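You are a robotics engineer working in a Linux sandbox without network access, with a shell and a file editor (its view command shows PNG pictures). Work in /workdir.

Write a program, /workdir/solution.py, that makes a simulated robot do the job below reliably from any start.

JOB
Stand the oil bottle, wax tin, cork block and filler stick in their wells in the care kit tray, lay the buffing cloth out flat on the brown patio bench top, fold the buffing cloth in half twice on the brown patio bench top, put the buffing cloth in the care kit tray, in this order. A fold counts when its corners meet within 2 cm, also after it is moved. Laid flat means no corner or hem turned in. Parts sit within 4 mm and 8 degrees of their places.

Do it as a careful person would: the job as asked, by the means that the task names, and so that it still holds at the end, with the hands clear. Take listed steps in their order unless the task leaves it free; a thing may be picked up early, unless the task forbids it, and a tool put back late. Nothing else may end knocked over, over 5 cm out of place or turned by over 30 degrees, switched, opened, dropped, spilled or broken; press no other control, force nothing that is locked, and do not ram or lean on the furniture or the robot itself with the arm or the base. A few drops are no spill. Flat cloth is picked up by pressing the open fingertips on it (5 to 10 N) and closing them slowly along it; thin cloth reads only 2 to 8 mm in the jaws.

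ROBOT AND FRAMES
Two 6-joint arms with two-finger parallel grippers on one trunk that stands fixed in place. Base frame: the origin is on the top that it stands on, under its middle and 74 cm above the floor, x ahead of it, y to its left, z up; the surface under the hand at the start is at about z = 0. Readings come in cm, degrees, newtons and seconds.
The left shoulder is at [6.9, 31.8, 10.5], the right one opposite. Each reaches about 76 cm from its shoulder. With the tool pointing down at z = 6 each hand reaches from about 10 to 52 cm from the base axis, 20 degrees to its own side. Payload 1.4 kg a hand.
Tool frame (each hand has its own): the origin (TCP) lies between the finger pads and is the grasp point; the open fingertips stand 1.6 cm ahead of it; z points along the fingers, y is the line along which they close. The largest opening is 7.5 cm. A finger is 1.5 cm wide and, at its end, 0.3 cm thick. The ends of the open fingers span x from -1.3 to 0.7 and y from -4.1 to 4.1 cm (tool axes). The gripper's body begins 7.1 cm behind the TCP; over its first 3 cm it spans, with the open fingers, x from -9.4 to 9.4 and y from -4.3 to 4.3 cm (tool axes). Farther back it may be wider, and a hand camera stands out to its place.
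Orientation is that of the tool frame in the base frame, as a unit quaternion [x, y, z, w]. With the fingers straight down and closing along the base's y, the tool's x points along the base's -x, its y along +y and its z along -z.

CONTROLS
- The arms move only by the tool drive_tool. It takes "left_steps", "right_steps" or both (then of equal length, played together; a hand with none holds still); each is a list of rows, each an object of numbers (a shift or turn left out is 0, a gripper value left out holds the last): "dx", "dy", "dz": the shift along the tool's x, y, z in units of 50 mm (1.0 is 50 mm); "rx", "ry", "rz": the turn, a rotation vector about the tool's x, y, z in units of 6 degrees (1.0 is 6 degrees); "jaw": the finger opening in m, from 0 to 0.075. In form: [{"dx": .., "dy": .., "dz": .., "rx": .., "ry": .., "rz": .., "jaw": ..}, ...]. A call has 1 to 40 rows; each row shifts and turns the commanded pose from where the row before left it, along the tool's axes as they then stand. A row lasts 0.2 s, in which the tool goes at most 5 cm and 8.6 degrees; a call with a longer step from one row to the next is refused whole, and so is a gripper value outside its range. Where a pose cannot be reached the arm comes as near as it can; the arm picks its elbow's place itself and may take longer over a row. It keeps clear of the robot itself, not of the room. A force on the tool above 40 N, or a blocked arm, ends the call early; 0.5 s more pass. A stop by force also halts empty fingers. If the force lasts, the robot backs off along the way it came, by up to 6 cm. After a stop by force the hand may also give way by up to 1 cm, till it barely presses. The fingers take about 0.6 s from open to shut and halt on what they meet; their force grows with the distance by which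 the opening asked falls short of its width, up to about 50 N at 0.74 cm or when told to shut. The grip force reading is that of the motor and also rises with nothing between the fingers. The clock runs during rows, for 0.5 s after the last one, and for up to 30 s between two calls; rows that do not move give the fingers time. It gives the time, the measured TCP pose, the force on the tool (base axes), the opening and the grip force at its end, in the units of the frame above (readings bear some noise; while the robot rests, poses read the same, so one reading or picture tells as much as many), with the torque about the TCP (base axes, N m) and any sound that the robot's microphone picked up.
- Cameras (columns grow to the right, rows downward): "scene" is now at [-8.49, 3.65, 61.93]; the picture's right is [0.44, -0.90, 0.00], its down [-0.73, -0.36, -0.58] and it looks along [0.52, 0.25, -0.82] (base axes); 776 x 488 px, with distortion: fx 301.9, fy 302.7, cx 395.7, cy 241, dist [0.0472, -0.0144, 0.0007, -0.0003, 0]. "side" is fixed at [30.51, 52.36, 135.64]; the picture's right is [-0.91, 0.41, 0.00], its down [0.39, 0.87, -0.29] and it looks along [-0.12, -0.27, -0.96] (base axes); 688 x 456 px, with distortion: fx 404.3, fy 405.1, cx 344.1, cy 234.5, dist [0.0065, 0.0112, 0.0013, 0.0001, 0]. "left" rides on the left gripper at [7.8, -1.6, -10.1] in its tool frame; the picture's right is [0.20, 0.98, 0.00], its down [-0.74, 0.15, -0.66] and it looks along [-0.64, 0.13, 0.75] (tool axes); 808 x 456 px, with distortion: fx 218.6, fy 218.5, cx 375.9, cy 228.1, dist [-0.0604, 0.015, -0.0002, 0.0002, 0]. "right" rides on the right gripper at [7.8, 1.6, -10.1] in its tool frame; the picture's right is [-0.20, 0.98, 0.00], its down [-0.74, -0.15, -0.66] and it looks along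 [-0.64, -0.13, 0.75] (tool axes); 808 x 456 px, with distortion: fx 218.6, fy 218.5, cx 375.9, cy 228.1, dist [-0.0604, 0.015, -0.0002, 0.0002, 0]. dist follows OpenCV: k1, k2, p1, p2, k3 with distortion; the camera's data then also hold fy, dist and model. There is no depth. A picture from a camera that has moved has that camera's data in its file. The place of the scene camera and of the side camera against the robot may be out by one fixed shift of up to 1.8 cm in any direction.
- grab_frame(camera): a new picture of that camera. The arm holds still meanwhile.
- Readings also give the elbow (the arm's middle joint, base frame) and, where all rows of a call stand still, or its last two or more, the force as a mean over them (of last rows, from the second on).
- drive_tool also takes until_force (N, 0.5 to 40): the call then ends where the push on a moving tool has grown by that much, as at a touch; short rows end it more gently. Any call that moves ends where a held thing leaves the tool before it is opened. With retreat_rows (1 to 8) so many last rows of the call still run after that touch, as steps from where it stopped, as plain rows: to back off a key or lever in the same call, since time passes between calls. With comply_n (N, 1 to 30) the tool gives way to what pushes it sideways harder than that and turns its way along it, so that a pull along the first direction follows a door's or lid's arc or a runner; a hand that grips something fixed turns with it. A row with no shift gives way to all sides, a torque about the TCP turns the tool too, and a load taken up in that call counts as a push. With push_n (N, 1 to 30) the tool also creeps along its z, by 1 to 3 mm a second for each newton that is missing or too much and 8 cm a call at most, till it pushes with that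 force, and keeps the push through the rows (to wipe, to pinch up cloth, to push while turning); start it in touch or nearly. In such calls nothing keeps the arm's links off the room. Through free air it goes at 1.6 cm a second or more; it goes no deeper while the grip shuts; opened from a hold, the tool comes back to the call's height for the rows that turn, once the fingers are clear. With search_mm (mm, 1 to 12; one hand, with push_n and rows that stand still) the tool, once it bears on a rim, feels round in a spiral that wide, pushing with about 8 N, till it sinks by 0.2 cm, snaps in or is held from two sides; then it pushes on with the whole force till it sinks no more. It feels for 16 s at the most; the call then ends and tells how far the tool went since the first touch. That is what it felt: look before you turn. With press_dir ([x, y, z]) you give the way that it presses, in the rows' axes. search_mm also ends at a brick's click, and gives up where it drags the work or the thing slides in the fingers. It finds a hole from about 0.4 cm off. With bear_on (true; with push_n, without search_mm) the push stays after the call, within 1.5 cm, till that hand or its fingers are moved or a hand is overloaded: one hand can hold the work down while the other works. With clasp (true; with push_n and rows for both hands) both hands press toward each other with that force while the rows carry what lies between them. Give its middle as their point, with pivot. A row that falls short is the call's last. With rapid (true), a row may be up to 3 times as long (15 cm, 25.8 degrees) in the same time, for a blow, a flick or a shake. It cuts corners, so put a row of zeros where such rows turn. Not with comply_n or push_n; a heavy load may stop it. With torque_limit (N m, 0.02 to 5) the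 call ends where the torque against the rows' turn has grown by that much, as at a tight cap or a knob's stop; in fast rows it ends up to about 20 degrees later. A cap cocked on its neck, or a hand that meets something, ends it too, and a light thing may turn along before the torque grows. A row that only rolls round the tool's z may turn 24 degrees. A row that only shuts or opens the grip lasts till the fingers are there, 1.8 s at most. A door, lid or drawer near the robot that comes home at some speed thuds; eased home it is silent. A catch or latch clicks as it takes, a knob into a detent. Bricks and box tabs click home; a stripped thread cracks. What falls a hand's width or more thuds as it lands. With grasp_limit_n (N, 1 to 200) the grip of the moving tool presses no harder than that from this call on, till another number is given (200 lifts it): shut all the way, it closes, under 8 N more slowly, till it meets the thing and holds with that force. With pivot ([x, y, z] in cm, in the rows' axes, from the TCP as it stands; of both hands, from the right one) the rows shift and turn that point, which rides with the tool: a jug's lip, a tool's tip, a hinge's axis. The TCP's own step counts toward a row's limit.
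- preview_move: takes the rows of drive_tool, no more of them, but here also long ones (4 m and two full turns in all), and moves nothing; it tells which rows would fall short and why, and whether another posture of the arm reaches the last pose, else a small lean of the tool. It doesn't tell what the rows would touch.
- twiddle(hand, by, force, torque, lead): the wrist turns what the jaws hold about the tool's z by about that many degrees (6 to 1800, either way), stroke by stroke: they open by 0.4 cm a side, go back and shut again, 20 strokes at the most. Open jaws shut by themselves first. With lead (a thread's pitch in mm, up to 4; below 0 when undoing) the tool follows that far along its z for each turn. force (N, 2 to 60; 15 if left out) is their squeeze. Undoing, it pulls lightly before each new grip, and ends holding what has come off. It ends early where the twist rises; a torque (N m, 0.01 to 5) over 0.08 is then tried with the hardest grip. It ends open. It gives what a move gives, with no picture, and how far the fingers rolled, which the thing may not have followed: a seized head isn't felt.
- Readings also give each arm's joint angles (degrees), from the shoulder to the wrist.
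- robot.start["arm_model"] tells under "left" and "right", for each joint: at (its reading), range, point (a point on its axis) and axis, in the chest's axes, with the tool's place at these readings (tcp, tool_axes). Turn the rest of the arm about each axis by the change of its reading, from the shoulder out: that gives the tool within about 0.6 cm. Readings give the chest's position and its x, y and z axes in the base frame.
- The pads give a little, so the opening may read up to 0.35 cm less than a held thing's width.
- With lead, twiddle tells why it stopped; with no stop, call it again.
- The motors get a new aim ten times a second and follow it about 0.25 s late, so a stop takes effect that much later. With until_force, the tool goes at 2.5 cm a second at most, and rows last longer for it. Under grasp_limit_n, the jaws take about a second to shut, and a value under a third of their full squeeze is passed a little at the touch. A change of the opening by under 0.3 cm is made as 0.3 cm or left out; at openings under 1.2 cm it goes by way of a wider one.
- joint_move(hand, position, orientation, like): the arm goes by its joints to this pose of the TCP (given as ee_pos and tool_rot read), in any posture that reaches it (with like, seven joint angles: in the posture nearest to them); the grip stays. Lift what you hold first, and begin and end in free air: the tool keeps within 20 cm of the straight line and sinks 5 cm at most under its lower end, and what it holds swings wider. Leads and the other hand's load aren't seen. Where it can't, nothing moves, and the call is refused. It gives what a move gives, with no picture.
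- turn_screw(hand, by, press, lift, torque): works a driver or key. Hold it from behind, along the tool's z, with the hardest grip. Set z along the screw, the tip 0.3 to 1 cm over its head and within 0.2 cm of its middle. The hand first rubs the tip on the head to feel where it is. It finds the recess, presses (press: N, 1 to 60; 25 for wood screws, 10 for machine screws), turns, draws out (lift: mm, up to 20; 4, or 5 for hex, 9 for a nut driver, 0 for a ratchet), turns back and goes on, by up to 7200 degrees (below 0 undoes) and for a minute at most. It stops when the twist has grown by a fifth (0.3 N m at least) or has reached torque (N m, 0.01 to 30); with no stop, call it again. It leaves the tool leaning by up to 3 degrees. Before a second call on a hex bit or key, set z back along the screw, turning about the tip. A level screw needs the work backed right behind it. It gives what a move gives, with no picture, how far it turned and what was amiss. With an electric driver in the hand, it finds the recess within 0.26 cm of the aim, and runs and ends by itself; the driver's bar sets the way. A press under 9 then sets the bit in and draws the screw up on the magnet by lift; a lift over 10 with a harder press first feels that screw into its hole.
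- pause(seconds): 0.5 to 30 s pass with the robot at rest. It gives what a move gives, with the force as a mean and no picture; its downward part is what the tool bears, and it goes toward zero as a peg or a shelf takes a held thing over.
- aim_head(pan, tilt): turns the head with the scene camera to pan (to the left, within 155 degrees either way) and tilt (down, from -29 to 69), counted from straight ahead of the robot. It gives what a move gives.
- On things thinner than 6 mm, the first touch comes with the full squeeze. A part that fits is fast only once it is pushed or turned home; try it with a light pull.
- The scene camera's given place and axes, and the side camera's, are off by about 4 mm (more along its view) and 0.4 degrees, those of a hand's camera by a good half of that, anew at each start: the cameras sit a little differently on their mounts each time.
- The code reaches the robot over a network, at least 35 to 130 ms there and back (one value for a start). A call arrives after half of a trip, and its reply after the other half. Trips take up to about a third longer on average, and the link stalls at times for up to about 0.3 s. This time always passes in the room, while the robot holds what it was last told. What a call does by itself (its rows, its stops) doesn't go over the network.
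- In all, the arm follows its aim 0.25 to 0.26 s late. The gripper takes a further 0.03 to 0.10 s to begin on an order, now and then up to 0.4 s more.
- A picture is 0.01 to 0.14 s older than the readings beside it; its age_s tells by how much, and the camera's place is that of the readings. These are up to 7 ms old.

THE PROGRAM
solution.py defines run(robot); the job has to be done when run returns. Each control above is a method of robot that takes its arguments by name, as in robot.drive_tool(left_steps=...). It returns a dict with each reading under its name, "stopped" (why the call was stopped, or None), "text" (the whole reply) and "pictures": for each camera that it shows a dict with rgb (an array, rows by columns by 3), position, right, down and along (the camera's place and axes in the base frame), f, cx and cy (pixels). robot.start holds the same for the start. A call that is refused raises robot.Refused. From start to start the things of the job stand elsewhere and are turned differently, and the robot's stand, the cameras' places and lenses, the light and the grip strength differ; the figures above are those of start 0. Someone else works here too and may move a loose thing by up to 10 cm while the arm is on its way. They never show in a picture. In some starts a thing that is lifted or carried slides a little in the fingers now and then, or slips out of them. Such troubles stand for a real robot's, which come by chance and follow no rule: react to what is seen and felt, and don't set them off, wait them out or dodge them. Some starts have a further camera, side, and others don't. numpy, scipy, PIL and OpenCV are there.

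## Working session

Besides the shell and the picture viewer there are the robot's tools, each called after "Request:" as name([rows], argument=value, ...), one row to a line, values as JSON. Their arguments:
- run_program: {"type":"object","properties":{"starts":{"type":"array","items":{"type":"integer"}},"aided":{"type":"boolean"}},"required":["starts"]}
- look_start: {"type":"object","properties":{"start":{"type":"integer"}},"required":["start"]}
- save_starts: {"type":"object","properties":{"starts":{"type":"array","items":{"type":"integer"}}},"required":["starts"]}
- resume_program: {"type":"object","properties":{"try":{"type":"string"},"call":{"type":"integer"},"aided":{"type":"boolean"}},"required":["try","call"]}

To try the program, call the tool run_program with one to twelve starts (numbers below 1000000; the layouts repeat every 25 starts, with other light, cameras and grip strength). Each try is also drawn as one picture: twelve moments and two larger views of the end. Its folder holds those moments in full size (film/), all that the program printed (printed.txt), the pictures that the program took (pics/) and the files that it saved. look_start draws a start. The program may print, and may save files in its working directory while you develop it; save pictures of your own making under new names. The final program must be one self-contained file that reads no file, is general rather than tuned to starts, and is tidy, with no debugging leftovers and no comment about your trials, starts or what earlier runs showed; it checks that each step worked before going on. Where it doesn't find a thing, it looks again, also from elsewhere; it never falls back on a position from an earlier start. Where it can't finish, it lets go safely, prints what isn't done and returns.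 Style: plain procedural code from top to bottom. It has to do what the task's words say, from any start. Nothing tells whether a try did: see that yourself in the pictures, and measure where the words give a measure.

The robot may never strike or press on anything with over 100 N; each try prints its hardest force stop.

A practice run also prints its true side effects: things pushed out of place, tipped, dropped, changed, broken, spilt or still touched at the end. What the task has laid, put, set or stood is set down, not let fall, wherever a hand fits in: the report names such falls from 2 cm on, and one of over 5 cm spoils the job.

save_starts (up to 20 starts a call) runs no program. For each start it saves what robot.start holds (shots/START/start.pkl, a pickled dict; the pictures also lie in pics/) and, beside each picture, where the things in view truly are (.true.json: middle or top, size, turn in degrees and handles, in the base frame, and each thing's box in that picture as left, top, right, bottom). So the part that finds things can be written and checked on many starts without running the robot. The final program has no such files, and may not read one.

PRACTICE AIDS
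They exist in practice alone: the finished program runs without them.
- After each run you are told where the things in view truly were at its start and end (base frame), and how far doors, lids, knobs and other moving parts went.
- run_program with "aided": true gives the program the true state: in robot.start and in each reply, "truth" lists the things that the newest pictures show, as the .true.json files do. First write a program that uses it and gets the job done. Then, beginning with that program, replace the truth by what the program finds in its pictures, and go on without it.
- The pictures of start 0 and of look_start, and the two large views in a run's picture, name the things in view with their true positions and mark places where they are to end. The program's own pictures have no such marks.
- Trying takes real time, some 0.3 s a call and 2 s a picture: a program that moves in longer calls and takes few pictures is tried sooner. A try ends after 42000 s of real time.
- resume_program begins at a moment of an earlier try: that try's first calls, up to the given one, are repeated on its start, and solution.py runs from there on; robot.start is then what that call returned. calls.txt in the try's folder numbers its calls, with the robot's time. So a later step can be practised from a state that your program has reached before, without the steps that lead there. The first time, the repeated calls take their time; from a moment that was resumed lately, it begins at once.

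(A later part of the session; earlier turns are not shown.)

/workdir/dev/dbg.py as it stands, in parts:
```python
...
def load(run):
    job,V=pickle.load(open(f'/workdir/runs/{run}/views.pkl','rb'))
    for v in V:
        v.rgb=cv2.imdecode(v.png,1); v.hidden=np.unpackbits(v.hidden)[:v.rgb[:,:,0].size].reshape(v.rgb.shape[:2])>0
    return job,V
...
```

```bash
cd /workdir; cat dev/src/00_head.py dev/src/10_geometry.py dev/src/20_hand.py
```

```text
"""Stock the care kit tray: stand four parts in their wells, then flatten, fold and stow the cloth.

Lengths are in cm and angles in degrees, in the robot's base frame unless said otherwise.
"""
import math
from types import SimpleNamespace

import cv2
import numpy as np
from scipy.optimize import least_squares
from scipy.spatial.transform import Rotation

HANDS = ("left", "right")
UP = np.array([0.0, 0.0, 1.0])
DOWN = np.diag([-1.0, 1.0, -1.0])

# The arms: pan, shoulder, elbow, wrist pitch, wrist side and roll.
ARM_BASE = {"left": np.array([6.0, 30.0, 10.5]), "right": np.array([6.0, -30.0, 10.5])}
SHOULDER_OUT, UPPER_ARM, WRIST_LINK = 2.0, 26.4, 7.4
FOREARM = np.array([24.5, 0.0, 6.0])
TOOL_OFFSET = np.array([4.4, 0.0, 16.63])
FINGERTIP = np.array([0.1, 0.0, 1.6])
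JOINT_LOW = np.array([-148.0, -88.0, -68.0, -178.0, -88.0, -118.0])
JOINT_HIGH = np.array([148.0, 118.0, 85.0, -2.0, 88.0, 118.0])
FRICTION_LAG = np.array([0.37, 1.12, 0.86, 0.78, 0.7, 0.74])
# How far out an arm may be: its joints' zeros, its base's place, and its camera's place and aim.
ERROR_SPREAD = np.array([1.5, 1.5, 2.0, 2.5, 2.5, 4.0] + [2.0] * 3 + [0.15] * 3 + [0.3] * 3)
# Tool poses from which a hand's camera sees the tray: offset from the tray, pitch, side tilt and roll.
CALIBRATION_VIEWS = {
    "left": (((0, 4, 20), 22, 0, 0), ((12, -4, 19), 27, 0, 0), ((8, 8, 19), 22, 0, -40),
             ((-2, -12, 20), 25, 0, 50), ((-6, 0, 18), 15, 20, 0)),
    "right": (((0, -14, 22), 35, 0, 0), ((-10, -14, 20), 22, 0, 0), ((-12, -8, 22), 30, 0, -40),
              ((6, -20, 20), 27, 0, 50), ((6, -24, 24), 35, 30, 40)),
}

# The tray, in its own frame: the origin is under its middle, x points to the rack with the wells.
TRAY_HALF, TRAY_HEIGHT, TRAY_FLOOR, RACK_TOP = (16.5, 12.8), 3.6, 0.6, 2.3
BAY_CENTRE, BAY_HALF = np.array([-3.93, 0.0]), (11.94, 12.17)
RACK_CENTRE, RACK_HALF = np.array([12.2, 0.0]), (3.67, 12.17)

# The parts in the order of the job. A size is a radius or two half sides.
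PARTS = (
    SimpleNamespace(name="oil bottle", size=(1.95,), height=10.4, well=(2.08,), seat=np.array([12.28, -8.85])),
    SimpleNamespace(name="wax tin", size=(2.7,), height=3.8, well=(2.83,), seat=np.array([12.28, -2.23])),
    SimpleNamespace(name="cork block", size=(2.8, 1.8), height=3.8, well=(2.95, 1.95), seat=np.array([12.28, 5.02])),
    SimpleNamespace(name="filler stick", size=(0.9,), height=6.8, well=(1.03,), seat=np.array([12.28, 9.84])),
)
# --------------------------------------------------------------------------- geometry


def rot(vector):
    """Rotation matrix of a rotation vector in degrees."""
    return cv2.Rodrigues(np.radians(np.asarray(vector, float)))[0]


def rotvec(matrix):
    """Rotation vector, in degrees, of a rotation matrix."""
    return np.degrees(cv2.Rodrigues(np.ascontiguousarray(matrix, float))[0].ravel())


def rot_x(angle):
    c, s = math.cos(math.radians(angle)), math.sin(math.radians(angle))
    return np.array([[1, 0, 0], [0, c, -s], [0, s, c]])


def rot_y(angle):
    c, s = math.cos(math.radians(angle)), math.sin(math.radians(angle))
    return np.array([[c, 0, s], [0, 1, 0], [-s, 0, c]])


def rot_z(angle):
    c, s = math.cos(math.radians(angle)), math.sin(math.radians(angle))
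    return np.array([[c, -s, 0], [s, c, 0], [0, 0, 1]])


def attitude(yaw, pitch=0.0):
    """Tool axes with level jaws, the fingers tipped from straight down towards the heading yaw."""
    return rot_z(yaw) @ rot_y(-pitch) @ DOWN


def norm(vector):
    return float(np.linalg.norm(vector))


def unit(vector):
    return np.asarray(vector, float) / max(norm(vector), 1e-9)


def heading(vector):
    return math.degrees(math.atan2(vector[1], vector[0]))


def direction(angle):
    return np.array([math.cos(math.radians(angle)), math.sin(math.radians(angle))])


def wrap(angle, period=360.0):
    return (angle + period / 2) % period - period / 2


def at_height(point, z):
    return np.array([point[0], point[1], z], float)


def compose(a, b):
    """Poses are pairs of position and axes; this is pose b, given in frame a, in a's parent frame."""
    return a[0] + a[1] @ b[0], a[1] @ b[1]


def invert(pose):
    return -pose[1].T @ pose[0], pose[1].T


def nudge(pose, change):
    """The pose shifted by change[:3] and turned by change[3:], both in the parent's axes."""
    return pose[0] + change[:3], rot(change[3:6]) @ pose[1]


def blend(a, b, share):
    return a[0] + (b[0] - a[0]) * share, a[1] @ rot(rotvec(a[1].T @ b[1]) * share)


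def place_points(pose, points):
    return np.asarray(points) @ pose[1].T + pose[0]


def grid_points(xs, ys, cell, z=0.0):
    """A level grid of points; x grows with the rows and y with the columns."""
    x, y = np.mgrid[xs[0]:xs[1] + cell / 2:cell, ys[0]:ys[1] + cell / 2:cell]
    return np.stack([x, y, np.full(x.shape, float(z))], -1)


# --------------------------------------------------------------------------- arm model


def chain(hand, q):
    """Elbow, wrist and tool pose for the joint angles (all zero: upper arm upright, tool down)."""
    axes = rot_z(q[0])
    point = ARM_BASE[hand] + axes[:, 0] * SHOULDER_OUT
    axes = axes @ rot_y(q[1])
    elbow = point + axes[:, 2] * UPPER_ARM
    axes = axes @ rot_y(q[2])
    wrist = elbow + axes @ FOREARM
    axes = axes @ rot_y(q[3])
    point = wrist - axes[:, 2] * WRIST_LINK
    axes = axes @ rot_x(q[4]) @ rot_z(q[5]) @ DOWN
    return elbow, wrist, (point + axes @ TOOL_OFFSET, axes)


def forward(hand, q):
    return chain(hand, q)[2]


def inverse(hand, pose):
    """Joint angles for a tool pose, or None beyond the arm's length."""
    point = pose[0] - pose[1] @ TOOL_OFFSET - ARM_BASE[hand]
    pan = heading(point)
    m = rot_z(-pan) @ pose[1] @ DOWN
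    pitch = math.atan2(m[0, 2], m[2, 2])
    out = math.hypot(point[0], point[1]) - SHOULDER_OUT + WRIST_LINK * math.sin(pitch)
    up = point[2] + WRIST_LINK * math.cos(pitch)
    fore = math.hypot(FOREARM[0], FOREARM[2])
    cosine = (out ** 2 + up ** 2 - UPPER_ARM ** 2 - fore ** 2) / (2 * UPPER_ARM * fore)
    if abs(cosine) > 1:
        return None
    bend = math.acos(cosine)
    shoulder = math.atan2(out, up) - math.atan2(fore * math.sin(bend), UPPER_ARM + fore * cosine)
    elbow = bend - math.atan2(FOREARM[0], FOREARM[2])
    side, roll = -math.asin(max(-1.0, min(1.0, m[1, 2]))), math.atan2(m[1, 0], m[1, 1])
    return np.r_[pan, np.degrees([shoulder, elbow, pitch - shoulder - elbow, side, roll])]


def true_pose(job, hand, q, errors=None):
    """Where the tool really is at these joint readings, by the calibration."""
    errors = job.errors[hand] if errors is None else errors
    position, axes = forward(hand, q + errors[:6])
    return position + errors[6:9], axes


def camera_pose(job, hand, q, errors=None):
    errors = job.errors[hand] if errors is None else errors
    return compose(true_pose(job, hand, q, errors), nudge(job.mount[hand], errors[9:15]))


def joints_for(job, hand, pose, margin=2.5):
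    """The joint readings at which the tool really has this pose, or None if it can't get there."""
    q = inverse(hand, (pose[0] - job.errors[hand][6:9], pose[1]))
    if q is None:
        return None
    q = q - job.errors[hand][:6]
    return q if np.all(q > JOINT_LOW + margin) and np.all(q < JOINT_HIGH - margin) else None


# --------------------------------------------------------------------------- cameras


def given_pose(picture):
    u, _, v = np.linalg.svd(np.array([picture["right"], picture["down"], picture["along"]]).T)
    return np.array(picture["position"], float), u @ v


def make_view(picture):
    """A picture with its lens and its camera's pose."""
    return SimpleNamespace(
        rgb=np.ascontiguousarray(picture["rgb"]), pose=given_pose(picture), given=given_pose(picture),
        focal=np.array([picture["f"], picture.get("fy", picture["f"])]),
        centre=np.array([picture["cx"], picture["cy"]]),
        dist=np.array(picture.get("dist", np.zeros(5)), float), hidden=np.zeros(picture["rgb"].shape[:2], bool))


def project(view, points, pose=None):
    """Pixel positions of points; those behind the camera land far outside the picture."""
    position, axes = pose or view.pose
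    local = (np.asarray(points, float) - position) @ axes
    depth = np.maximum(local[..., 2], 1e-3)
    x, y = local[..., 0] / depth, local[..., 1] / depth
    k1, k2, p1, p2, k3 = view.dist
    r2 = np.minimum(x * x + y * y, 4 if k2 < 0 else 9)
    gain = 1 + r2 * (k1 + r2 * (k2 + r2 * k3))
    u = x * gain + 2 * p1 * x * y + p2 * (r2 + 2 * x * x)
    v = y * gain + 2 * p2 * x * y + p1 * (r2 + 2 * y * y)
    return np.stack([u, v], -1) * view.focal + view.centre


def rays(view, pixels):
    pixels = np.asarray(pixels, float)
    matrix = np.array([[view.focal[0], 0, view.centre[0]], [0, view.focal[1], view.centre[1]], [0, 0, 1]])
    flat = cv2.undistortPointsIter(pixels.reshape(-1, 1, 2), matrix, view.dist, None, None, (3, 30, 1e-5))
    return np.concatenate([flat.reshape(pixels.shape), np.ones(pixels.shape[:-1] + (1,))], -1) @ view.pose[1].T


def on_plane(view, pixels, z):
    """The points at height z that the pixels show."""
    ray = rays(view, pixels)
    return view.pose[0] + ray * ((z - view.pose[0][2]) / np.minimum(ray[..., 2], -1e-3))[..., None]


def sample(image, pixels, outside=0.0):
    """Interpolated values of a float image at an array of pixel positions."""
    pixels = np.asarray(pixels, np.float32)
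    count = pixels.size // 2
    flat = np.zeros((count // 1024 + 1, 1024, 2), np.float32)
    flat.reshape(-1, 2)[:count] = np.clip(pixels.reshape(-1, 2), -1e4, 1e4)
    values = cv2.remap(image, flat, None, cv2.INTER_LINEAR, borderValue=(outside,) * 3)
    return values.reshape(-1, *image.shape[2:])[:count].reshape(pixels.shape[:-1] + image.shape[2:])


def visible(view, pixels):
    """Which pixels lie in the picture and aren't behind the robot's own hand."""
    return sample(view.hidden.astype(np.float32), pixels, 1.0) < 0.01


def smooth(view, sigma):
    return cv2.GaussianBlur(view.rgb.astype(np.float32), (0, 0), sigma)


def find_edges(view, image, points, tangents, normals, signs, reach):
    """Search across each model edge for the step in the image that it should make.

    The image rises along the normal where the sign is 1 and falls where it is -1; with several
    channels, the strongest step of any kind counts. Gives the indices of the edges that were found,
    their pixels and the unit normals in the picture.
    """
    pixels = project(view, points)
    along = project(view, points + 0.02 * tangents) - pixels
    across = np.c_[-along[:, 1], along[:, 0]] / (np.linalg.norm(along, axis=1)[:, None] + 1e-12)
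    across *= np.sign(((project(view, points + 0.02 * normals) - pixels) * across).sum(1))[:, None]
    usable = np.flatnonzero((signs != 0) & visible(view, pixels + 3 * across) & visible(view, pixels - 3 * across))
    offsets = np.arange(-reach - 0.5, reach + 0.51, 0.25)
    profile = sample(image, pixels[usable, None] + offsets[:, None] * across[usable, None])
    slope = profile[:, 4:] - profile[:, :-4]
    slope = np.linalg.norm(slope, axis=2) if slope.ndim == 3 else slope * signs[usable, None]
    offsets = offsets[2:-2]
    best = np.argmax(slope * np.exp(-0.5 * (offsets / reach) ** 2), axis=1)
    inner, row = np.clip(best, 1, len(offsets) - 2), np.arange(len(usable))
    before, peak, after = slope[row, inner - 1], slope[row, inner], slope[row, inner + 1]
    shift = offsets[inner] + 0.25 * np.clip((before - after) / (2 * (before - 2 * peak + after) - 1e-6), -1, 1)
    good = (best == inner) & (peak > 2)
    found = usable[good]
    return found, pixels[found] + shift[good, None] * across[found], across[found]
# --------------------------------------------------------------------------- the hand's shape


def box_corners(xs, ys, zs):
    return np.array([(x, y, z) for x in xs for y in ys for z in zs], float)


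def finger_corners(side, opening):
    """The corners of a finger in the tool's frame: four at its tip, then four at its root."""
    inner = side * opening / 2
    return np.r_[box_corners((-1.2, 0.6), (inner, inner + side * 0.35), (1.6,)),
                 box_corners((-6.2, 1.8), (inner, inner + side * 2.1), (-6.6,))]


def hide_hand(view, mount, opening):
    """Mark the pixels that show the camera's own gripper."""
    body = box_corners((-9.4, 1.2), (-6.0, 6.0), (-7.1, -9.0))
    mask = np.zeros(view.hidden.shape, np.uint8)
    for corners in (finger_corners(1, opening), finger_corners(-1, opening), body):
        cv2.fillConvexPoly(mask, cv2.convexHull(project(view, corners, mount).astype(np.int32)), 1)
    view.hidden = cv2.dilate(mask, np.ones((17, 17))) > 0
    view.hidden[int(project(view, body, mount)[:, 1].min()) + 40:] = True
```

```bash
cd /workdir; cat dev/src/30_tray.py dev/src/40_motion.py
```

```text
# --------------------------------------------------------------------------- the tray


def outline(size, centre=(0.0, 0.0), spacing=0.45):
    """Points and outward normals round a circle (size is a radius) or a rectangle (two half sides)."""
    if len(size) == 1:
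        angles = np.linspace(0, 2 * np.pi, max(16, int(2 * np.pi * size[0] / spacing)), endpoint=False)
        normals = np.c_[np.cos(angles), np.sin(angles)]
        return centre + normals * size[0], normals
    points, normals = [], []
    for normal in np.array([(1, 0), (0, 1), (-1, 0), (0, -1)], float):
        half = abs(normal[::-1] @ size) - 0.25
        for t in np.linspace(-half, half, int(2 * half / spacing) + 2):
            points.append(centre + normal * size + t * normal[::-1])
            normals.append(normal)
    return np.array(points), np.array(normals)


def inside(size, centre, points, margin=0.0):
    offset = points[..., :2] - centre
    if len(size) == 1:
        return np.linalg.norm(offset, axis=-1) < size[0] - margin
    return np.all(np.abs(offset) < np.array(size) - margin, axis=-1)


def in_wells(points, margin):
    return np.any([inside(part.well, part.seat, points, margin) for part in PARTS], axis=0)


def tray_edges(eye):
    """The tray's edges as seen from a point in its own frame: points, normals and brightness steps."""
    groups = [("outer", TRAY_HEIGHT, 1, *outline(TRAY_HALF, spacing=0.7)),
              ("bay", TRAY_HEIGHT, -1, *outline(BAY_HALF, BAY_CENTRE, 0.7)),
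              ("rack", TRAY_HEIGHT, -1, *outline(RACK_HALF, RACK_CENTRE, 0.6))]
    for part in PARTS:
        groups += [(kind, z, -1, *outline(part.well, part.seat)) for kind, z in (("lip", RACK_TOP), ("foot", TRAY_FLOOR))]
    kinds = np.concatenate([[kind] * len(xy) for kind, _, _, xy, _ in groups])
    points = np.concatenate([np.c_[xy, np.full(len(xy), z)] for _, z, _, xy, _ in groups])
    normals = np.concatenate([np.c_[n * way, np.zeros(len(n))] for _, _, way, _, n in groups])

    def sight_at(z):
        return eye + (points - eye) * ((z - eye[2]) / (points[:, 2] - eye[2]))[:, None]

    slant = ((eye - points) * normals).sum(1) / (eye[2] - points[:, 2])
    three_pixels = np.linalg.norm(points - eye, axis=1) / 75
    wall_shows = slant * (RACK_TOP - TRAY_FLOOR) > three_pixels
    over_rim = inside(RACK_HALF, RACK_CENTRE, sight_at(TRAY_HEIGHT), 0.2)
    signs = np.zeros(len(points))
    signs[(kinds == "outer") | (kinds == "rack")] = -1
    signs[(kinds == "bay") & (slant * (TRAY_HEIGHT - TRAY_FLOOR) > three_pixels)] = -1
    signs[(kinds == "lip") & over_rim & wall_shows] = -1
    signs[(kinds == "lip") & over_rim & (slant < 0) & in_wells(sight_at(TRAY_FLOOR), 0.15)] = 1
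    signs[(kinds == "foot") & over_rim & wall_shows & in_wells(sight_at(RACK_TOP), 0.15)] = 1
    return points, normals, signs


def greenness(view):
    """How much greener than red each pixel is: high on the rack, low on wood, whatever the light."""
    r, g, _ = cv2.split(smooth(view, 1.2))
    return np.log((g + 12) / (r + 12))


def looks_green(points, eye):
    """Which points at the height of the rack's top show its green to an eye, all in the tray's frame."""
    at_rim = eye + (points - eye) * (TRAY_HEIGHT - eye[2]) / (RACK_TOP - eye[2])
    return inside(RACK_HALF, RACK_CENTRE, points) & inside(RACK_HALF, RACK_CENTRE, at_rim) & ~in_wells(points, 0)


def aim_at_rack(view, tray, reach, twists=(0,)):
    """Turn the view's pose so that the rack's pattern falls on the green in the picture.

    The pattern is tried up to reach pixels off, and with each twist about the line of sight.
    """
    points = grid_points((5, 19.5), (-15.5, 15.5), 0.6, RACK_TOP).reshape(-1, 3)
    green = looks_green(points, place_points(invert(tray), view.pose[0]))
    points = place_points(tray, points)
    image = greenness(view)
    image = cv2.GaussianBlur(np.clip(image - np.median(image), -0.1, 0.4) * ~view.hidden, (0, 0), 2)
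    shifts = np.mgrid[-reach:reach + 1:3, -reach:reach + 1:3].reshape(2, -1).T
    middle = np.clip(np.median(project(view, points[green]), axis=0), 0, view.rgb.shape[1::-1])
    expected, guesses = unit(rays(view, middle)), []
    for twist in twists:
        pose = nudge(view.pose, np.r_[0, 0, 0, expected * twist])
        scores = sample(image, project(view, points, pose) + shifts[:, None]) @ (green - green.mean())
        guesses.append((scores.max(), twist, shifts[scores.argmax()]))
    _, twist, shift = max(guesses, key=lambda guess: guess[0])
    for turn in (np.degrees(np.cross(unit(rays(view, middle + shift)), expected)), expected * twist):
        view.pose = nudge(view.pose, np.r_[0, 0, 0, turn])


def fit_to_tray(view, tray, spread=(1.0, 2.0), reaches=(10, 7, 5, 3, 2)):
    """Move the view's pose till the tray's edges match the picture.

    spread is how far (cm, degrees) the pose may be out. Gives the matches, or None if too few agree.
    """
    grey = smooth(view, 0.7).mean(2)
    first, change, weights = view.pose, np.zeros(6), 1 / np.repeat(spread, 3)
    for reach in reaches:
        points, normals, signs = tray_edges(place_points(invert(tray), view.pose[0]))
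        world, normals = place_points(tray, points), normals @ tray[1].T
        found, pixels, across = find_edges(view, grey, world, np.cross(normals, UP), normals, signs, reach)
        if len(found) < 40:
            return None

        def misfit(x):
            return np.r_[((project(view, world[found], nudge(first, x)) - pixels) * across).sum(1), x * weights]

        fit = least_squares(misfit, change, loss="cauchy", f_scale=reach / 5, max_nfev=15)
        change, view.pose = fit.x, nudge(first, fit.x)
    agree = np.abs(fit.fun[:-6]) < 0.8
    expected = np.count_nonzero((signs != 0) & visible(view, project(view, world)))
    if agree.sum() < max(60, 0.5 * expected):
        return None
    return SimpleNamespace(view=view, points=points[found][agree], pixels=pixels[agree], across=across[agree])


def spot_tray(view):
    """The tray's pose, from its green rack and its edges, or None."""
    ground = grid_points((-10, 80), (-80, 80), 0.5, RACK_TOP)
    image = greenness(view)
    plan = sample(image, project(view, ground), float(np.median(image)))
    patch = grid_points((-14, 14), (-14, 14), 0.5, RACK_TOP)
    guesses = []
    for yaw in range(-180, 180, 4):
        points = patch @ rot_z(yaw) + at_height(RACK_CENTRE, 0)
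        pattern = looks_green(points, at_height(RACK_CENTRE, 100)).astype(np.float32)
        near = inside(np.add(RACK_HALF, 1.8), RACK_CENTRE, points)
        scores = cv2.filter2D(plan, -1, (pattern - pattern[near].mean()) * near)
        guesses.append((scores.max(), yaw, ground.reshape(-1, 3)[scores.argmax()]))
    seen_from = view.pose
    for _, yaw, centre in sorted(guesses, key=lambda guess: -guess[0])[:10]:
        tray = (at_height(centre, 0) - rot_z(yaw) @ at_height(RACK_CENTRE, 0), rot_z(yaw))
        match = fit_to_tray(view, tray, (1.0, 1.0), (6, 4, 3, 2))
        view.pose = seen_from
        if match:
            return tray_in_view(match, tray)
    return None


def tray_in_view(match, tray):
    """The pose on the bench at which the tray explains the matched edges, the camera staying put."""
    def moved(x):
        return nudge(tray, np.array([x[0], x[1], 0, 0, 0, x[2]]))

    def misfit(x):
        return ((project(match.view, place_points(moved(x), match.points)) - match.pixels) * match.across).sum(1)

    return moved(least_squares(misfit, np.zeros(3), loss="soft_l1").x)
# --------------------------------------------------------------------------- moving


class Trouble(Exception):
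    """A step didn't go as planned; its text says how."""


def read_pose(reading, hand):
    return np.array(reading[hand + "_ee_pos"], float), Rotation.from_quat(reading[hand + "_tool_rot"]).as_matrix()


def note(job, reading):
    """Keep the readings of a reply."""
    job.reading = reading
    for hand, side in zip(HANDS, (-1, 1)):
        j = reading[hand + "_joint angles"]
        job.q[hand] = np.array([side * j[0], j[1], j[3] - 90, j[4] - 90, -side * (j[5] - 90), -side * j[6]])


def tool(job, hand):
    return true_pose(job, hand, job.q[hand])


def width(job, hand):
    return job.reading[hand + "_width"]


def reachable(job, hand, pose):
    return joints_for(job, hand, pose) is not None


def resume_command(job, hand):
    """Command the arm to where it is, after a call that left its commanded pose unknown."""
    job.command[hand] = position, axes = forward(hand, job.q[hand])
    try:
        note(job, job.robot.joint_move(hand=hand, position=position.tolist(), like=job.reading[hand + "_joint angles"],
                                       orientation=Rotation.from_matrix(axes).as_quat().tolist()))
    except job.robot.Refused:
        pass


def row_between(a, b):
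    shift, turn = a[1].T @ (b[0] - a[0]) / 5, rotvec(a[1].T @ b[1]) / 6
    return dict(zip(("dx", "dy", "dz", "rx", "ry", "rz"), np.r_[shift, turn].tolist()))


def steps_between(a, b, step, turn):
    return max(norm(b[0] - a[0]) / step, norm(rotvec(a[1].T @ b[1])) / turn)


def send(job, commands, jaws=None, **options):
    """Play equally long lists of commanded poses, splitting the steps that are too long for a row."""
    rows = {hand: [] for hand in commands}
    for poses in zip(*commands.values()):
        pieces = 1 + int(max(steps_between(job.command[hand], pose, 4.8, 8.3) for hand, pose in zip(commands, poses)))
        for hand, pose in zip(commands, poses):
            between = [blend(job.command[hand], pose, k / pieces) for k in range(pieces + 1)]
            rows[hand] += [row_between(a, b) for a, b in zip(between, between[1:])]
            job.command[hand] = pose
    for hand, opening in (jaws or {}).items():
        rows[hand][0]["jaw"] = min(opening, 7.5) / 100
    for first in range(0, len(next(iter(rows.values()))), 40):
        note(job, job.robot.drive_tool(**{hand + "_steps": rows[hand][first:first + 40] for hand in rows}, **options))
        if job.reading["stopped"]:
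            reason = job.reading["stopped"]
            for hand in rows:
                resume_command(job, hand)
            raise Trouble(f"the move was stopped ({reason})")


def follow(job, paths, jaws=None, **options):
    """Take the joints through equally long paths, each command leading by the joint's friction."""
    commands = {}
    for hand, path in paths.items():
        previous, commanded = job.q[hand], inverse(hand, job.command[hand])
        lead = 0 if commanded is None else np.clip(commanded - previous - job.sag[hand], -FRICTION_LAG, FRICTION_LAG)
        commands[hand] = []
        for q in path:
            moves = np.abs(q - previous) > 0.04
            lead, previous = np.where(moves, np.sign(q - previous) * FRICTION_LAG, lead), np.where(moves, q, previous)
            commands[hand].append(forward(hand, q + lead + job.sag[hand]))
    send(job, commands, jaws, **options)


def eased(length):
    """Shares of a way of so many full steps, with shorter steps at both ends."""
    speeds = np.r_[0.35, 0.7, np.ones(max(0, math.ceil(length - 1.8))), 0.6, 0.3] if length > 1 else np.ones(2)
    return np.cumsum(speeds) / speeds.sum()


def must_reach(job, hand, pose):
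    q = joints_for(job, hand, pose, 0.5)
    if q is None:
        raise Trouble(f"the {hand} hand can't reach {pose[0].round(1)}")
    return q


def glide(job, routes, step=2.5, jaws=None):
    """Move the hands in straight lines through their routes' poses, in step with each other."""
    routes = {hand: [tool(job, hand), *route] for hand, route in routes.items()}
    legs = np.max([[steps_between(a, b, step, 6) + 1e-6 for a, b in zip(route, route[1:])] for route in routes.values()], axis=0)
    marks = np.interp(eased(legs.sum()) * legs.sum(), np.r_[0, np.cumsum(legs)], np.arange(len(legs) + 1))
    places = [(min(int(mark), len(legs) - 1), mark) for mark in marks]
    follow(job, {hand: [must_reach(job, hand, blend(route[leg], route[leg + 1], mark - leg)) for leg, mark in places]
                 for hand, route in routes.items()}, jaws)


def swing(job, goals, step=3.5, jaws=None):
    """Move the hands through free air by turning each joint evenly, and learn how far the joints sag."""
    turns = {hand: must_reach(job, hand, pose) - job.q[hand] for hand, pose in goals.items()}
    length = 0.0
    for hand, turn in turns.items():
        poses = [forward(hand, job.q[hand] + turn * share) for share in np.linspace(0, 1, 6)]
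        length = max(length, 5 * max(steps_between(a, b, step, 7) for a, b in zip(poses, poses[1:])))
    follow(job, {hand: [job.q[hand] + turn * share for share in eased(length)] for hand, turn in turns.items()}, jaws)
    for hand, turn in turns.items():
        short = must_reach(job, hand, goals[hand]) - job.q[hand]
        job.sag[hand] = job.sag[hand] + 0.25 * np.clip(short, -0.5, 0.5) * (np.abs(turn) > 2)


def set_jaws(job, openings, **options):
    """Open or shut the fingers of still hands through these lists of openings."""
    note(job, job.robot.drive_tool(**{hand + "_steps": [{"jaw": min(opening, 7.5) / 100} for opening in steps]
                                      for hand, steps in openings.items()}, **options))


def bearing(hand, point):
    return heading(point[:2] - ARM_BASE[hand][:2])


def within_reach(job, hand, pose, margin=4.0):
    """The pose, with the tool tipped outward by as little as it takes for the arm to get there."""
    axis = -rot_z(bearing(hand, pose[0]))[:, 1]
    for tip in np.arange(0, 100, 1.5):
        tipped = pose[0], rot(axis * tip) @ pose[1]
        if joints_for(job, hand, tipped, margin) is not None:
            return tipped
    raise Trouble(f"the {hand} hand can't reach {pose[0].round(1)}")


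def easy_pose(job, hand, point, roll=0.0, pitch=0.0):
    """The tool at a point, tipped outward by that pitch or as much more as it takes to get there."""
    point = np.asarray(point, float)
    return within_reach(job, hand, (point, rot_z(bearing(hand, point)) @ rot_y(-pitch) @ rot_z(roll) @ DOWN))


def rest_pose(job, hand):
    """Raised and turned outward, clear of the work and of the scene camera's view of it."""
    angle = 60 if hand == "left" else -70
    return easy_pose(job, hand, at_height(ARM_BASE[hand][:2] + 30 * direction(angle), 24), pitch=30)
```

```bash
cd /workdir; cat dev/src/50_looking.py dev/src/70_cloth.py dev/dbg.py dev/show.py dev/build.py; cat solution.py
```

```text
# --------------------------------------------------------------------------- looking and calibrating


def look(job, camera):
    """A new picture, with its camera's pose corrected by the calibration."""
    view = make_view(job.robot.grab_frame(camera=camera)["pictures"][camera])
    if camera in HANDS:
        q = inverse(camera, compose(view.given, invert(job.mount[camera])))
        view.q = job.q[camera] = job.q[camera] if q is None else q
        view.pose = camera_pose(job, camera, view.q)
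        hide_hand(view, job.mount[camera], width(job, camera))
    else:
        view.pose = view.given[0] + job.scene_error[:3], view.given[1] @ rot(job.scene_error[3:])
    return view


def look_towards(job, point):
    """A picture of the scene camera with the head turned to a point."""
    offset = at_height(point, 0) - job.head
    aim = np.array([heading(offset), min(65.0, math.degrees(math.atan2(-offset[2], norm(offset[:2]))))])
    if norm(aim - job.reading["head pan, tilt"]) > 4:
        note(job, job.robot.aim_head(pan=float(aim[0]), tilt=float(aim[1])))
    return look(job, "scene")


def calibrate_scene(job, view):
    """Correct the scene camera's pose by a view of it that has been fitted to the tray."""
    job.scene_error = np.r_[view.pose[0] - view.given[0], rotvec(view.given[1].T @ view.pose[1])]


def calibrate_arm(job, hand, match=None):
    """Fit the arm's errors to all its camera's sightings of the tray, this match being the newest."""
    if match:
        keep = slice(None, None, 1 + len(match.points) // 70)
        lens = SimpleNamespace(focal=match.view.focal, centre=match.view.centre, dist=match.view.dist)
        job.sightings[hand].append((lens, match.view.q, place_points(job.tray, match.points[keep]),
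                                    match.pixels[keep], match.across[keep]))
    home = np.array([0.0, 26.0, -16.0, -10.0, 0.0, 0.0])

    def misfit(errors):
        drift = true_pose(job, hand, home, errors)[0] - forward(hand, home)[0]
        return np.concatenate([errors / ERROR_SPREAD, drift / job.drift_spread] + [
            ((project(lens, points, camera_pose(job, hand, q, errors)) - pixels) * across).sum(1) / 1.2
            for lens, q, points, pixels, across in job.sightings[hand]])

    job.errors[hand] = least_squares(misfit, job.errors[hand], loss="soft_l1", f_scale=2, max_nfev=12).x
    return true_pose(job, hand, home)[0] - forward(hand, home)[0]


def sight_tray(job, hand):
    """Take a picture with a hand's camera and, if it shows the tray well, learn from it."""
    view = look(job, hand)
    expected = view.pose
    if not job.sightings[hand]:
        aim_at_rack(view, job.tray, 45, range(-9, 10, 3))
    match = fit_to_tray(view, job.tray)
    if match and len(match.points) > 150:
        calibrate_arm(job, hand, match)
    else:
        view.pose, match = expected, None
    return view, match


def calibrate(job):
    """Find the tray, and learn from views of it how far the arms' and cameras' readings are out."""
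    for point in ((38, 8), (35, -25), (30, 40), (38, 8)):
        view = look_towards(job, point)
        job.tray = spot_tray(view)
        if job.tray:
            break
    else:
        raise Trouble("the tray isn't in sight")
    for hand in HANDS:
        for offset, pitch, side, roll in CALIBRATION_VIEWS[hand]:
            point = job.tray[0] + offset
            pose = point, rot_z(bearing(hand, point)) @ rot_y(-pitch) @ rot_x(side) @ rot_z(roll) @ DOWN
            if reachable(job, hand, pose):
                swing(job, {hand: pose})
                note(job, job.robot.pause(seconds=0.5))
                sight_tray(job, hand)
        swing(job, {hand: rest_pose(job, hand)})
        if len(job.sightings[hand]) < 3:
            raise Trouble(f"the {hand} hand's camera doesn't find the tray")
        if hand == "left":
            shift = at_height(calibrate_arm(job, hand), 0)
            job.tray, job.drift_spread = (job.tray[0] - shift, job.tray[1]), 0.25
            job.sightings[hand] = [(lens, q, points - shift, *rest) for lens, q, points, *rest in job.sightings[hand]]
            job.errors[hand][6:9] -= shift
            view.pose = view.pose[0] - shift, view.pose[1]
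            fit_to_tray(view, job.tray, (0.4, 0.5), (4, 3, 2))
            calibrate_scene(job, view)


def begin(robot):
    """The job's state, as the start gives it."""
    start = robot.start
    job = SimpleNamespace(
        robot=robot, q={}, command={hand: read_pose(start, hand) for hand in HANDS}, tray=None,
        head=np.array(start["pictures"]["scene"]["position"], float), scene_error=np.zeros(6), drift_spread=3.0,
        errors={hand: np.zeros(15) for hand in HANDS}, sag={hand: np.zeros(6) for hand in HANDS},
        sightings={hand: [] for hand in HANDS},
        mount={hand: compose(invert(read_pose(start, hand)), given_pose(start["pictures"][hand])) for hand in HANDS})
    note(job, start)
    return job


def rise_clear(job):
    """Take both hands straight up, then to their rests."""
    routes = {}
    for hand in HANDS:
        position, axes = tool(job, hand)
        routes[hand] = [within_reach(job, hand, (position + rise * UP, axes)) for rise in (2, 5, 8, 12)]
    glide(job, routes)
    swing(job, {hand: rest_pose(job, hand) for hand in HANDS})
# --------------------------------------------------------------------------- seeing and pinching the cloth


def yellowness(view):
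    """Near 1 on the cloth, near 0 on wood and on white."""
    r, g, b = cv2.split(smooth(view, 0.7))
    return np.clip(((g - b) / (g + b + 12) - 0.2) / 0.24, 0, 1) * np.clip((g / (r + 3) - 0.56) / 0.08, 0, 1)


def cloth_region(job, view, z=0.2):
    """The largest yellow patch outside the tray, as a map of the level z with its outline, or None."""
    ground = grid_points((-25, 75), (-75, 100), 0.25, z)
    mask = sample(yellowness(view) * ~view.hidden, project(view, ground)) > 0.5
    mask &= ~inside(np.add(TRAY_HALF, 0.5), (0, 0), place_points(invert(job.tray), ground))
    mask = cv2.morphologyEx(mask.astype(np.uint8), cv2.MORPH_OPEN, np.ones((3, 3)))
    contours = cv2.findContours(mask, cv2.RETR_EXTERNAL, cv2.CHAIN_APPROX_NONE)[0]
    contour = max(contours, key=cv2.contourArea, default=None)
    if contour is None or cv2.contourArea(contour) / 16 < 40:
        return None
    mask = cv2.drawContours(np.zeros_like(mask), [contour], 0, 1, -1)
    depth = cv2.distanceTransform(mask, cv2.DIST_L2, 5) / 4
    return SimpleNamespace(view=view, outline=ground[contour[:, 0, 1], contour[:, 0, 0], :2], area=mask.sum() / 16,
                           points=ground[mask > 0][:, :2], depth=depth[mask > 0])


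def tip_pose(point, axes):
    """The tool's pose with the fingertips at a point."""
    return np.asarray(point, float) - axes @ FINGERTIP, axes


def tip_of(pose):
    return pose[0] + pose[1] @ FINGERTIP


def pinch_axes(job, hand, point, jaw_heading):
    """The most upright tool axes that reach a point on the bench with the jaws along that heading, or None."""
    yaw = bearing(hand, point) + wrap(jaw_heading + 90 - bearing(hand, point), 180)
    for pitch in range(5, 41, 3):
        axes = attitude(yaw, pitch)
        if all(joints_for(job, hand, tip_pose(at_height(point, z), axes), 3) is not None for z in (-1.5, 5)):
            return axes
    return None


def pinch(job, hand, point, axes, opening=4.0):
    """Press the open fingertips on the cloth and close them along it; tells whether they hold cloth."""
    glide(job, {hand: [tip_pose(at_height(point, z), axes) for z in (4, 0.2)]}, 1.8, {hand: opening})
    press = dict(push_n=7, press_dir=(-axes[2]).tolist())
    note(job, job.robot.drive_tool(**{hand + "_steps": [{}] * 4}, **press))
    set_jaws(job, {hand: [*np.linspace(opening, 1.3, 4)[1:], 0]}, **press)
    return holds_cloth(job, hand)


def lift_off(job, hands, height=3.5):
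    """Lift hands that have been pressing down."""
    send(job, {hand: [(job.command[hand][0] + UP * height * share, job.command[hand][1]) for share in (0.3, 0.65, 1)]
               for hand in hands})
    for hand in hands:
        resume_command(job, hand)


def holds_cloth(job, hand):
    return width(job, hand) > 0.1


def hanging_tip(views, grip):
    """The lowest tip of the cloth that hangs from a grip, and a point 2 cm up it, from its outlines in the views."""
    points = np.mgrid[-12:12:0.4, -12:12:0.4, 1:grip[2] - 14:0.4].reshape(3, -1).T + at_height(grip, 0)
    for view in views:
        points = points[sample(np.maximum(yellowness(view), view.hidden), project(view, points)) > 0.5]
    if len(points) < 200:
        raise Trouble("the hanging cloth isn't in sight")
    rise = points[:, 2] - np.sort(points[:, 2])[2]
    tip = points[rise < 0.3].mean(0)
    return tip, points[(np.abs(rise - 1.8) < 0.5) & (np.linalg.norm(points - tip, axis=1) < 5)].mean(0)
"""dev helpers: truth, logging"""
import os,pickle,time,core
from core import *
np.set_printoptions(precision=2,suppress=True,linewidth=200)
def start_no(): return int(os.getcwd().split('start')[-1])
LOGF=None
def log(*a):
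    global LOGF
    if LOGF is None: LOGF=open('log.txt','w')
    print(*a,file=LOGF,flush=True)
class Spy:
    """wraps robot: remembers truth, keeps pictures"""
    def __init__(s,robot): s.r=robot; s.start=robot.start; s.Refused=robot.Refused; s.truth={t['name']:t for t in robot.start.get('truth') or []}; s.n=0; s.pics=[]; s.calls=0; s.t0=time.time()
    def __getattr__(s,name):
        f=getattr(s.r,name)
        def g(**kw):
            r=f(**kw); s.calls+=1
            if name=='grab_frame':
                s.n+=1; s.truth.update({t['name']:t for t in r.get('truth') or []}); s.seen=[t['name'] for t in r.get('truth') or []]
            elif r.get('stopped'): log('STOPPED',name,r['stopped'])
            return r
        return g
_look=core.look
def look(job,camera,tag=''):
    v=_look(job,camera); v.cam=camera; v.tag=tag; v.truth=dict(job.robot.truth); v.reading={k:x for k,x in job.reading.items() if k not in('pictures','text','truth','arm_model')}; v.arms={h:job.q[h].copy() for h in HANDS}
    job.robot.pics.append(v); return v
core.look=look
def dump(job):
    for v in job.robot.pics:
        v.png=cv2.imencode('.png',v.rgb)[1]; v.rgb=None; v.hidden=np.packbits(v.hidden)
    pickle.dump((SimpleNamespace(**{k:v for k,v in vars(job).items() if k!='robot'}),job.robot.pics),open('views.pkl','wb'))
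def load(run):
    job,V=pickle.load(open(f'/workdir/runs/{run}/views.pkl','rb'))
    for v in V:
        v.rgb=cv2.imdecode(v.png,1); v.hidden=np.unpackbits(v.hidden)[:v.rgb[:,:,0].size].reshape(v.rgb.shape[:2])>0
    return job,V
def keep(job,name): pickle.dump(SimpleNamespace(**{k:v for k,v in vars(job).items() if k not in('robot','reading')}),open(f'job_{name}.pkl','wb')); log('KEEP',name,'calls',job.robot.calls,'t',job.reading['time'])
def restore(robot,run,name):
    job=pickle.load(open(f'/workdir/runs/{run}/job_{name}.pkl','rb')); job.robot=robot; note(job,robot.start); return job
def miss(job,hand,pose):
    p,R=tool(job,hand); return p-pose[0],rotvec(R@pose[1].T)
def cloth(job,tag,cam='side'):
    look(job,cam,tag); t=job.robot.truth['buffing cloth']; C=np.array(t['own_corners'])
    log('CLOTH',tag,'' if 'buffing cloth' in job.robot.seen else 'STALE',C.tolist(),t['lies_open'],'w',width(job,'left'),width(job,'right'),'tips',*[tip_of(tool(job,h)).round(1) for h in HANDS],'t',job.reading['time'],'calls',job.robot.calls)
    return C
def tips(job,routes,step=2.5,yaws=None,pitch=20,jaws=None):
    """move fingertips along points; tool heads along bearing"""
    out={}
    for h,pts in routes.items():
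        pts=np.array([tip_of(tool(job,h))]+[np.array(p,float) for p in pts]); out[h]=[]
        for a,b in zip(pts,pts[1:]):
            for t in (.25,.5,.75,1):
                p=a+(b-a)*t; R=attitude(yaws[h] if yaws else bearing(h,p),pitch)
                R=within_reach(job,h,tip_pose(p,R),6)[1]; out[h].append(within_reach(job,h,tip_pose(p,R)))
    glide(job,out,step,jaws)
def at(h,r,a,z): return at_height(ARM_BASE[h][:2]+r*direction(a),z)
def grab_at(job,h,p,jaw_heading,opening=4.0,high=12):
    ax=pinch_axes(job,h,p,jaw_heading); assert ax is not None,('unreach',p)
    swing(job,{h:within_reach(job,h,tip_pose(at_height(p,high),ax))},jaws={h:opening})
    ok=pinch(job,h,p,ax,opening); log('pinch',h,p,rotvec(ax@DOWN),ok,width(job,h),job.reading[h+'_gripper_force']); return ok
def corner_point(reg,tip,depth):
    ok=reg.depth>depth; P=reg.points[ok]; return P[np.argmin(np.linalg.norm(P-tip[:2],axis=1))]
def lay(job,yl,yr,x0,x1,z,step=2.5,yaws={'left':0,'right':0},zend=1.5):
    Y={'left':yl,'right':yr}
    tips(job,{h:[at_height(tip_of(tool(job,h)),z*.6),(x0,Y[h],z)] for h in HANDS},3,yaws)
    cloth(job,'up')
    tips(job,{h:[(x0+(x1-x0)*.8,Y[h],5),(x1,Y[h],zend)] for h in HANDS},step,yaws,pitch=8)
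def air_grasp(job,h,holder):
    grip=tip_of(tool(job,holder)); b=bearing(h,grip); views=[]
    for side in (-1,1):
        p=at_height(grip[:2]-11*direction(b+side*32),max(17,grip[2]-32))
        pose=within_reach(job,h,(p,attitude(b+side*18,50)))
        swing(job,{h:pose},jaws={h:7.5}); views.append(look(job,h,'air'))
    views.append(look_towards(job,grip+[8,0,0])); views[-1].tag='airscene'
    tip,g=hanging_tip(views,grip); C=np.array(job.robot.truth['buffing cloth']['own_corners']); log('tip',tip,g,'true',C[np.argmin(C[:,2])])
    R=attitude(bearing(h,g),55); d=at_height(direction(bearing(h,g)),0)
    swing(job,{h:within_reach(job,h,(g-8*d,R))}); glide(job,{h:[within_reach(job,h,(g+.3*d,R))]},2)
    log('miss',*miss(job,h,(g,R))); look(job,h,'before')
    set_jaws(job,{h:[4,2,0]}); look(job,h,'shut'); log('air',width(job,h)); return grip[2]-g[2]
def heap(job,mode):
    swing(job,{'left':easy_pose(job,'left',at('left',32,-5,26))})
    C=cloth(job,'heap'); reg=cloth_region(job,look_towards(job,(10,60)),1.0); c=reg.points.mean(0)
    d=unit(C[mode,:2]-c); ok=reg.depth>2.0; p=reg.points[ok][np.argmax(reg.points[ok]@d)]; log('p',p)
    ax=attitude(bearing('left',p),8)
    swing(job,{'left':easy_pose(job,'left',at_height(p,18),pitch=20)},jaws={'left':4.5}); swing(job,{'left':tip_pose(at_height(p,9),ax)})
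    log('pinch',pinch(job,'left',p,ax,4.0)); lift_off(job,['left'])
    y0=job.tray[0][1]-12.8; a=bearing('left',p)
    tips(job,{'left':[at_height(p,20),at('left',30,a,52)]},3.5)
    a1=bearing('left',np.array([30,y0-12]))
    tips(job,{'left':[at('left',30,b,52) for b in np.linspace(a,a1,5)[1:]]+[(30,y0-12,52)]},4)
def release(job,hands,opening=4.5,up=6,back=(0,0)):
    set_jaws(job,{h:[opening] for h in hands})
    glide(job,{h:[within_reach(job,h,(tool(job,h)[0]+[back[0],back[1],up],tool(job,h)[1]))] for h in hands},2)
def park(job):
    swing(job,{'left':easy_pose(job,'left',at('left',30,0,26)),'right':rest_pose(job,'right')})
def tension(job,h,force=2,rows=8):
    o='left' if h=='right' else 'right'; d=unit(tool(job,h)[0]-tool(job,o)[0]); d0=norm(tip_of(tool(job,h))-tip_of(tool(job,o)))
    note(job,job.robot.drive_tool(**{h+'_steps':[{}]*rows},push_n=force,press_dir=(job.command[h][1].T@d).tolist()))
    d1=norm(tip_of(tool(job,h))-tip_of(tool(job,o))); log('tension',round(d0,1),round(d1,1),job.reading[h+'_force'],job.reading[o+'_force']); resume_command(job,h)
    return d1
"""show.py run[,run] [tagfilter] : top views of the logged scene/side pictures"""
import sys; sys.path.insert(0,'/workdir/dev')
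from dbg import *
from mont import mont
import glob
def top(v,xs=(5,65),ys=(-58,12),cell=.22,z=0.2):
    G=grid_points(xs,ys,cell,z)[::-1,::-1]; im=sample(v.rgb.astype(np.float32),project(v,G)).astype(np.uint8)[:,:,::-1].copy()
    t=v.truth.get('buffing cloth')
    if t:
        for k,p in enumerate(t['own_corners']):
            p=on_plane(v,project(v,np.array(p,float)),z); c=(int((G[0,0,1]-p[1])/cell),int((G[0,0,0]-p[0])/cell)); cv2.circle(im,c,2,(0,0,255),-1); cv2.putText(im,str(k),(c[0]+3,c[1]),0,.4,(255,0,0),1)
    return im
if __name__=='__main__':
    ims=[];lab=[]; tags=sys.argv[2].split(',') if len(sys.argv)>2 else None
    for d in sorted(sum([glob.glob(f'/workdir/runs/{r}*') for r in sys.argv[1].split(',')],[])):
        run=d.split('/')[-1]; job,V=load(run)
        for v in V:
            if v.tag and (not tags or any(v.tag.startswith(t) for t in tags)):
                if v.cam=='side': v.pose=v.given[0]+job.scene_error[:3],v.given[1]
                ims.append(top(v) if v.cam not in HANDS else cv2.resize(v.rgb[20:340,170:580,::-1],(319,273))); lab.append(run[9:]+' '+v.tag)
    mont(ims,int(sys.argv[3]) if len(sys.argv)>3 else min(5,len(ims)),float(sys.argv[4]) if len(sys.argv)>4 else 1,'/workdir/dev/m1.png',lab)
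import glob,sys
src='\n\n'.join(open(f).read().rstrip('\n')+'\n' for f in sorted(glob.glob('/workdir/dev/src/*.py')))
open('/workdir/dev/core.py','w').write(src)
if 'final' in sys.argv: open('/workdir/solution.py','w').write(src)
import sys; sys.path.insert(0,'/workdir/dev')
from dbg import *
def run(robot):
    job=restore(Spy(robot),'016_start46','flat')
    try:
        y0=job.tray[0][1]-12.8
        C=cloth(job,'')[:,:2]
        u=unit(C[1]-C[0]); v=np.array([u[1],-u[0]]); v*=np.sign(v@(C[2]-C[1]))
        grab_at(job,'left',C[0]+1.5*u+2.5*v,heading(u),4.0); look(job,'left','shut'); lift_off(job,['left'])
        grab_at(job,'right',C[1]-2.8*u+1.0*v,heading(u),4.0); look(job,'right','shut'); lift_off(job,['right'])
        Y={'left':0,'right':0}; yl=y0-8
        tips(job,{'left':[(46,yl,16),(48,yl,33)],'right':[(46,yl-21,16),(48,yl-21,33)]},yaws=Y); cloth(job,'up')
        d=tension(job,'right',2,12); cloth(job,'taut','scene'); keep(job,'taut')
        y={'left':yl,'right':yl-d+.5}
        tips(job,{h:[(48,y[h],28),(36,y[h],23),(25,y[h],12)] for h in HANDS},2,Y,35)
        tips(job,{h:[(18.5,y[h],3)] for h in HANDS},2,Y,10); cloth(job,'laid')
        for h in HANDS: look(job,h,'held')
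        release(job,HANDS)
        park(job); cloth(job,'flat'); cloth(job,'flat','scene'); keep(job,'flat')
    except Trouble as e: log('TROUBLE',e)
    finally: dump(job)
```

```bash
cd /workdir; cat dev/truth.py; python3 -c "
import json
t=json.load(open('shots/0/pics/000_scene.true.json')) if False else None
import glob
f=glob.glob('shots/0/**/*.true.json',recursive=True); print(f)
for x in json.load(open([g for g in f if 'scene' in g][0])): print(x)
" ; cat runs/016_start46/log.txt; cat runs/017_start46/log.txt
```

```text
import json,glob,numpy as np
def things(s):
    T={}
    for f in glob.glob(f'/workdir/shots/{s}/pics/*.true.json'):
        j=json.load(open(f)); j=j if isinstance(j,list) else j['things']
        for t in j:
            if 'centre' in t or 'middle' in t or t['name'] not in T: T[t['name']]=t
    return T
['shots/0/pics/000_side.true.json', 'shots/0/pics/000_scene.true.json', 'shots/0/pics/000_right.true.json', 'shots/0/pics/000_left.true.json']
time_s
things
CLOTH a  [[38.6, -28.7, 0.1], [29.5, -34.9, 0.1], [49.4, -18.3, 0.1], [25.5, -3.6, 0.5]] 0.55 w 0.18 4.46 tips [22.5 -4.9  1.5] [ 34.2 -38.2  14.1] t 124.4 calls 4
CLOTH a  [[38.6, -28.7, 0.1], [29.5, -34.9, 0.1], [49.4, -18.3, 0.1], [25.5, -3.5, 0.5]] 0.55 w 0.18 4.46 tips [22.5 -4.9  1.5] [ 34.2 -38.2  14.1] t 124.4 calls 5
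pinch right [ 45.84 -17.99] [ 2.55 -4.56 58.37] True 0.27 12.4
CLOTH b  [[38.6, -28.6, 0.1], [29.5, -34.9, 0.2], [47.1, -17.2, 0.1], [25.9, -3.5, 0.3]] 0.52 w 0.18 0.27 tips [22.8 -4.8  1.5] [ 45.1 -17.9   1. ] t 140.2 calls 14
CLOTH up  [[52.9, -3.0, 2.6], [46.6, -30.2, 0.2], [50.1, -30.0, 32.7], [52.1, -4.5, 32.7]] 0.13 w 0.16 0.26 tips [48.8 -4.  32.1] [ 49.1 -29.6  32.9] t 149.5 calls 17
CLOTH laid  [[48.2, -1.3, 0.7], [45.2, -31.0, 0.1], [24.4, -30.3, 1.6], [24.7, -2.6, 0.6]] 0.63 w 0.16 0.26 tips [21.9 -4.9  2.1] [ 22.2 -29.9   2.3] t 153.8 calls 19
CLOTH flat  [[48.2, -1.3, 0.7], [45.2, -31.0, 0.1], [23.7, -32.5, 0.3], [24.7, -2.5, 1.4]] 0.65 w 4.46 4.5 tips [37.3 30.  24.9] [ 17.5 -59.2  23. ] t 161.4 calls 27
CLOTH flat  [[48.2, -1.3, 0.7], [45.2, -31.0, 0.1], [23.7, -32.5, 0.3], [24.7, -2.5, 1.4]] 0.65 w 4.46 4.5 tips [37.3 30.  24.9] [ 17.5 -59.2  23. ] t 161.4 calls 28
KEEP flat calls 28 t 161.4
CLOTH   [[48.2, -1.3, 0.7], [45.2, -31.0, 0.1], [23.7, -32.5, 0.3], [24.7, -2.5, 1.4]] 0.65 w 4.46 4.5 tips [37.3 30.  24.9] [ 17.4 -59.2  23. ] t 161.6 calls 1
pinch left [45.56 -2.54] [ -0.86 -16.99  -5.73] True 0.79 35.6
pinch right [ 44.49 -28.11] [-0.25 -5.   -5.76] False 0.0 44.1
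CLOTH up  [[48.6, -3.8, 34.7], [55.0, -5.2, 0.4], [35.8, -19.8, 0.3], [48.1, -0.2, 1.8]] 0.2 w 0.29 0.0 tips [47.7 -4.1 32.4] [ 48.  -25.   33.5] t 190.1 calls 17
tension 21.0 24.9 [-0.6, 0.8, -3.4] [4.1, -4.4, 4.0]
CLOTH taut  [[48.6, -3.7, 34.7], [55.0, -5.1, 0.4], [35.8, -19.8, 0.3], [47.6, -0.1, 1.7]] 0.21 w 0.29 0.0 tips [47.7 -4.  32.5] [ 48.3 -28.9  34. ] t 194.1 calls 20
KEEP taut calls 20 t 194.1
CLOTH laid  [[22.1, -2.8, 4.7], [47.6, 1.5, 0.1], [37.4, -19.4, 0.4], [40.7, 1.6, 0.1]] 0.35 w 0.29 0.0 tips [19.6 -3.4  4.1] [ 19.7 -28.5   5. ] t 201.4 calls 23
CLOTH flat  [[13.1, -0.1, 2.0], [47.7, 1.5, 0.1], [37.4, -19.4, 0.4], [40.7, 1.6, 0.1]] 0.36 w 4.53 4.47 tips [37.5 30.  26. ] [ 17.4 -59.2  24.2] t 208.9 calls 29
CLOTH flat  [[13.1, -0.1, 2.0], [47.7, 1.5, 0.1], [37.4, -19.4, 0.4], [40.7, 1.6, 0.1]] 0.36 w 4.53 4.47 tips [37.5 30.  26. ] [ 17.4 -59.2  24.2] t 208.9 calls 30
KEEP flat calls 30 t 208.9
```

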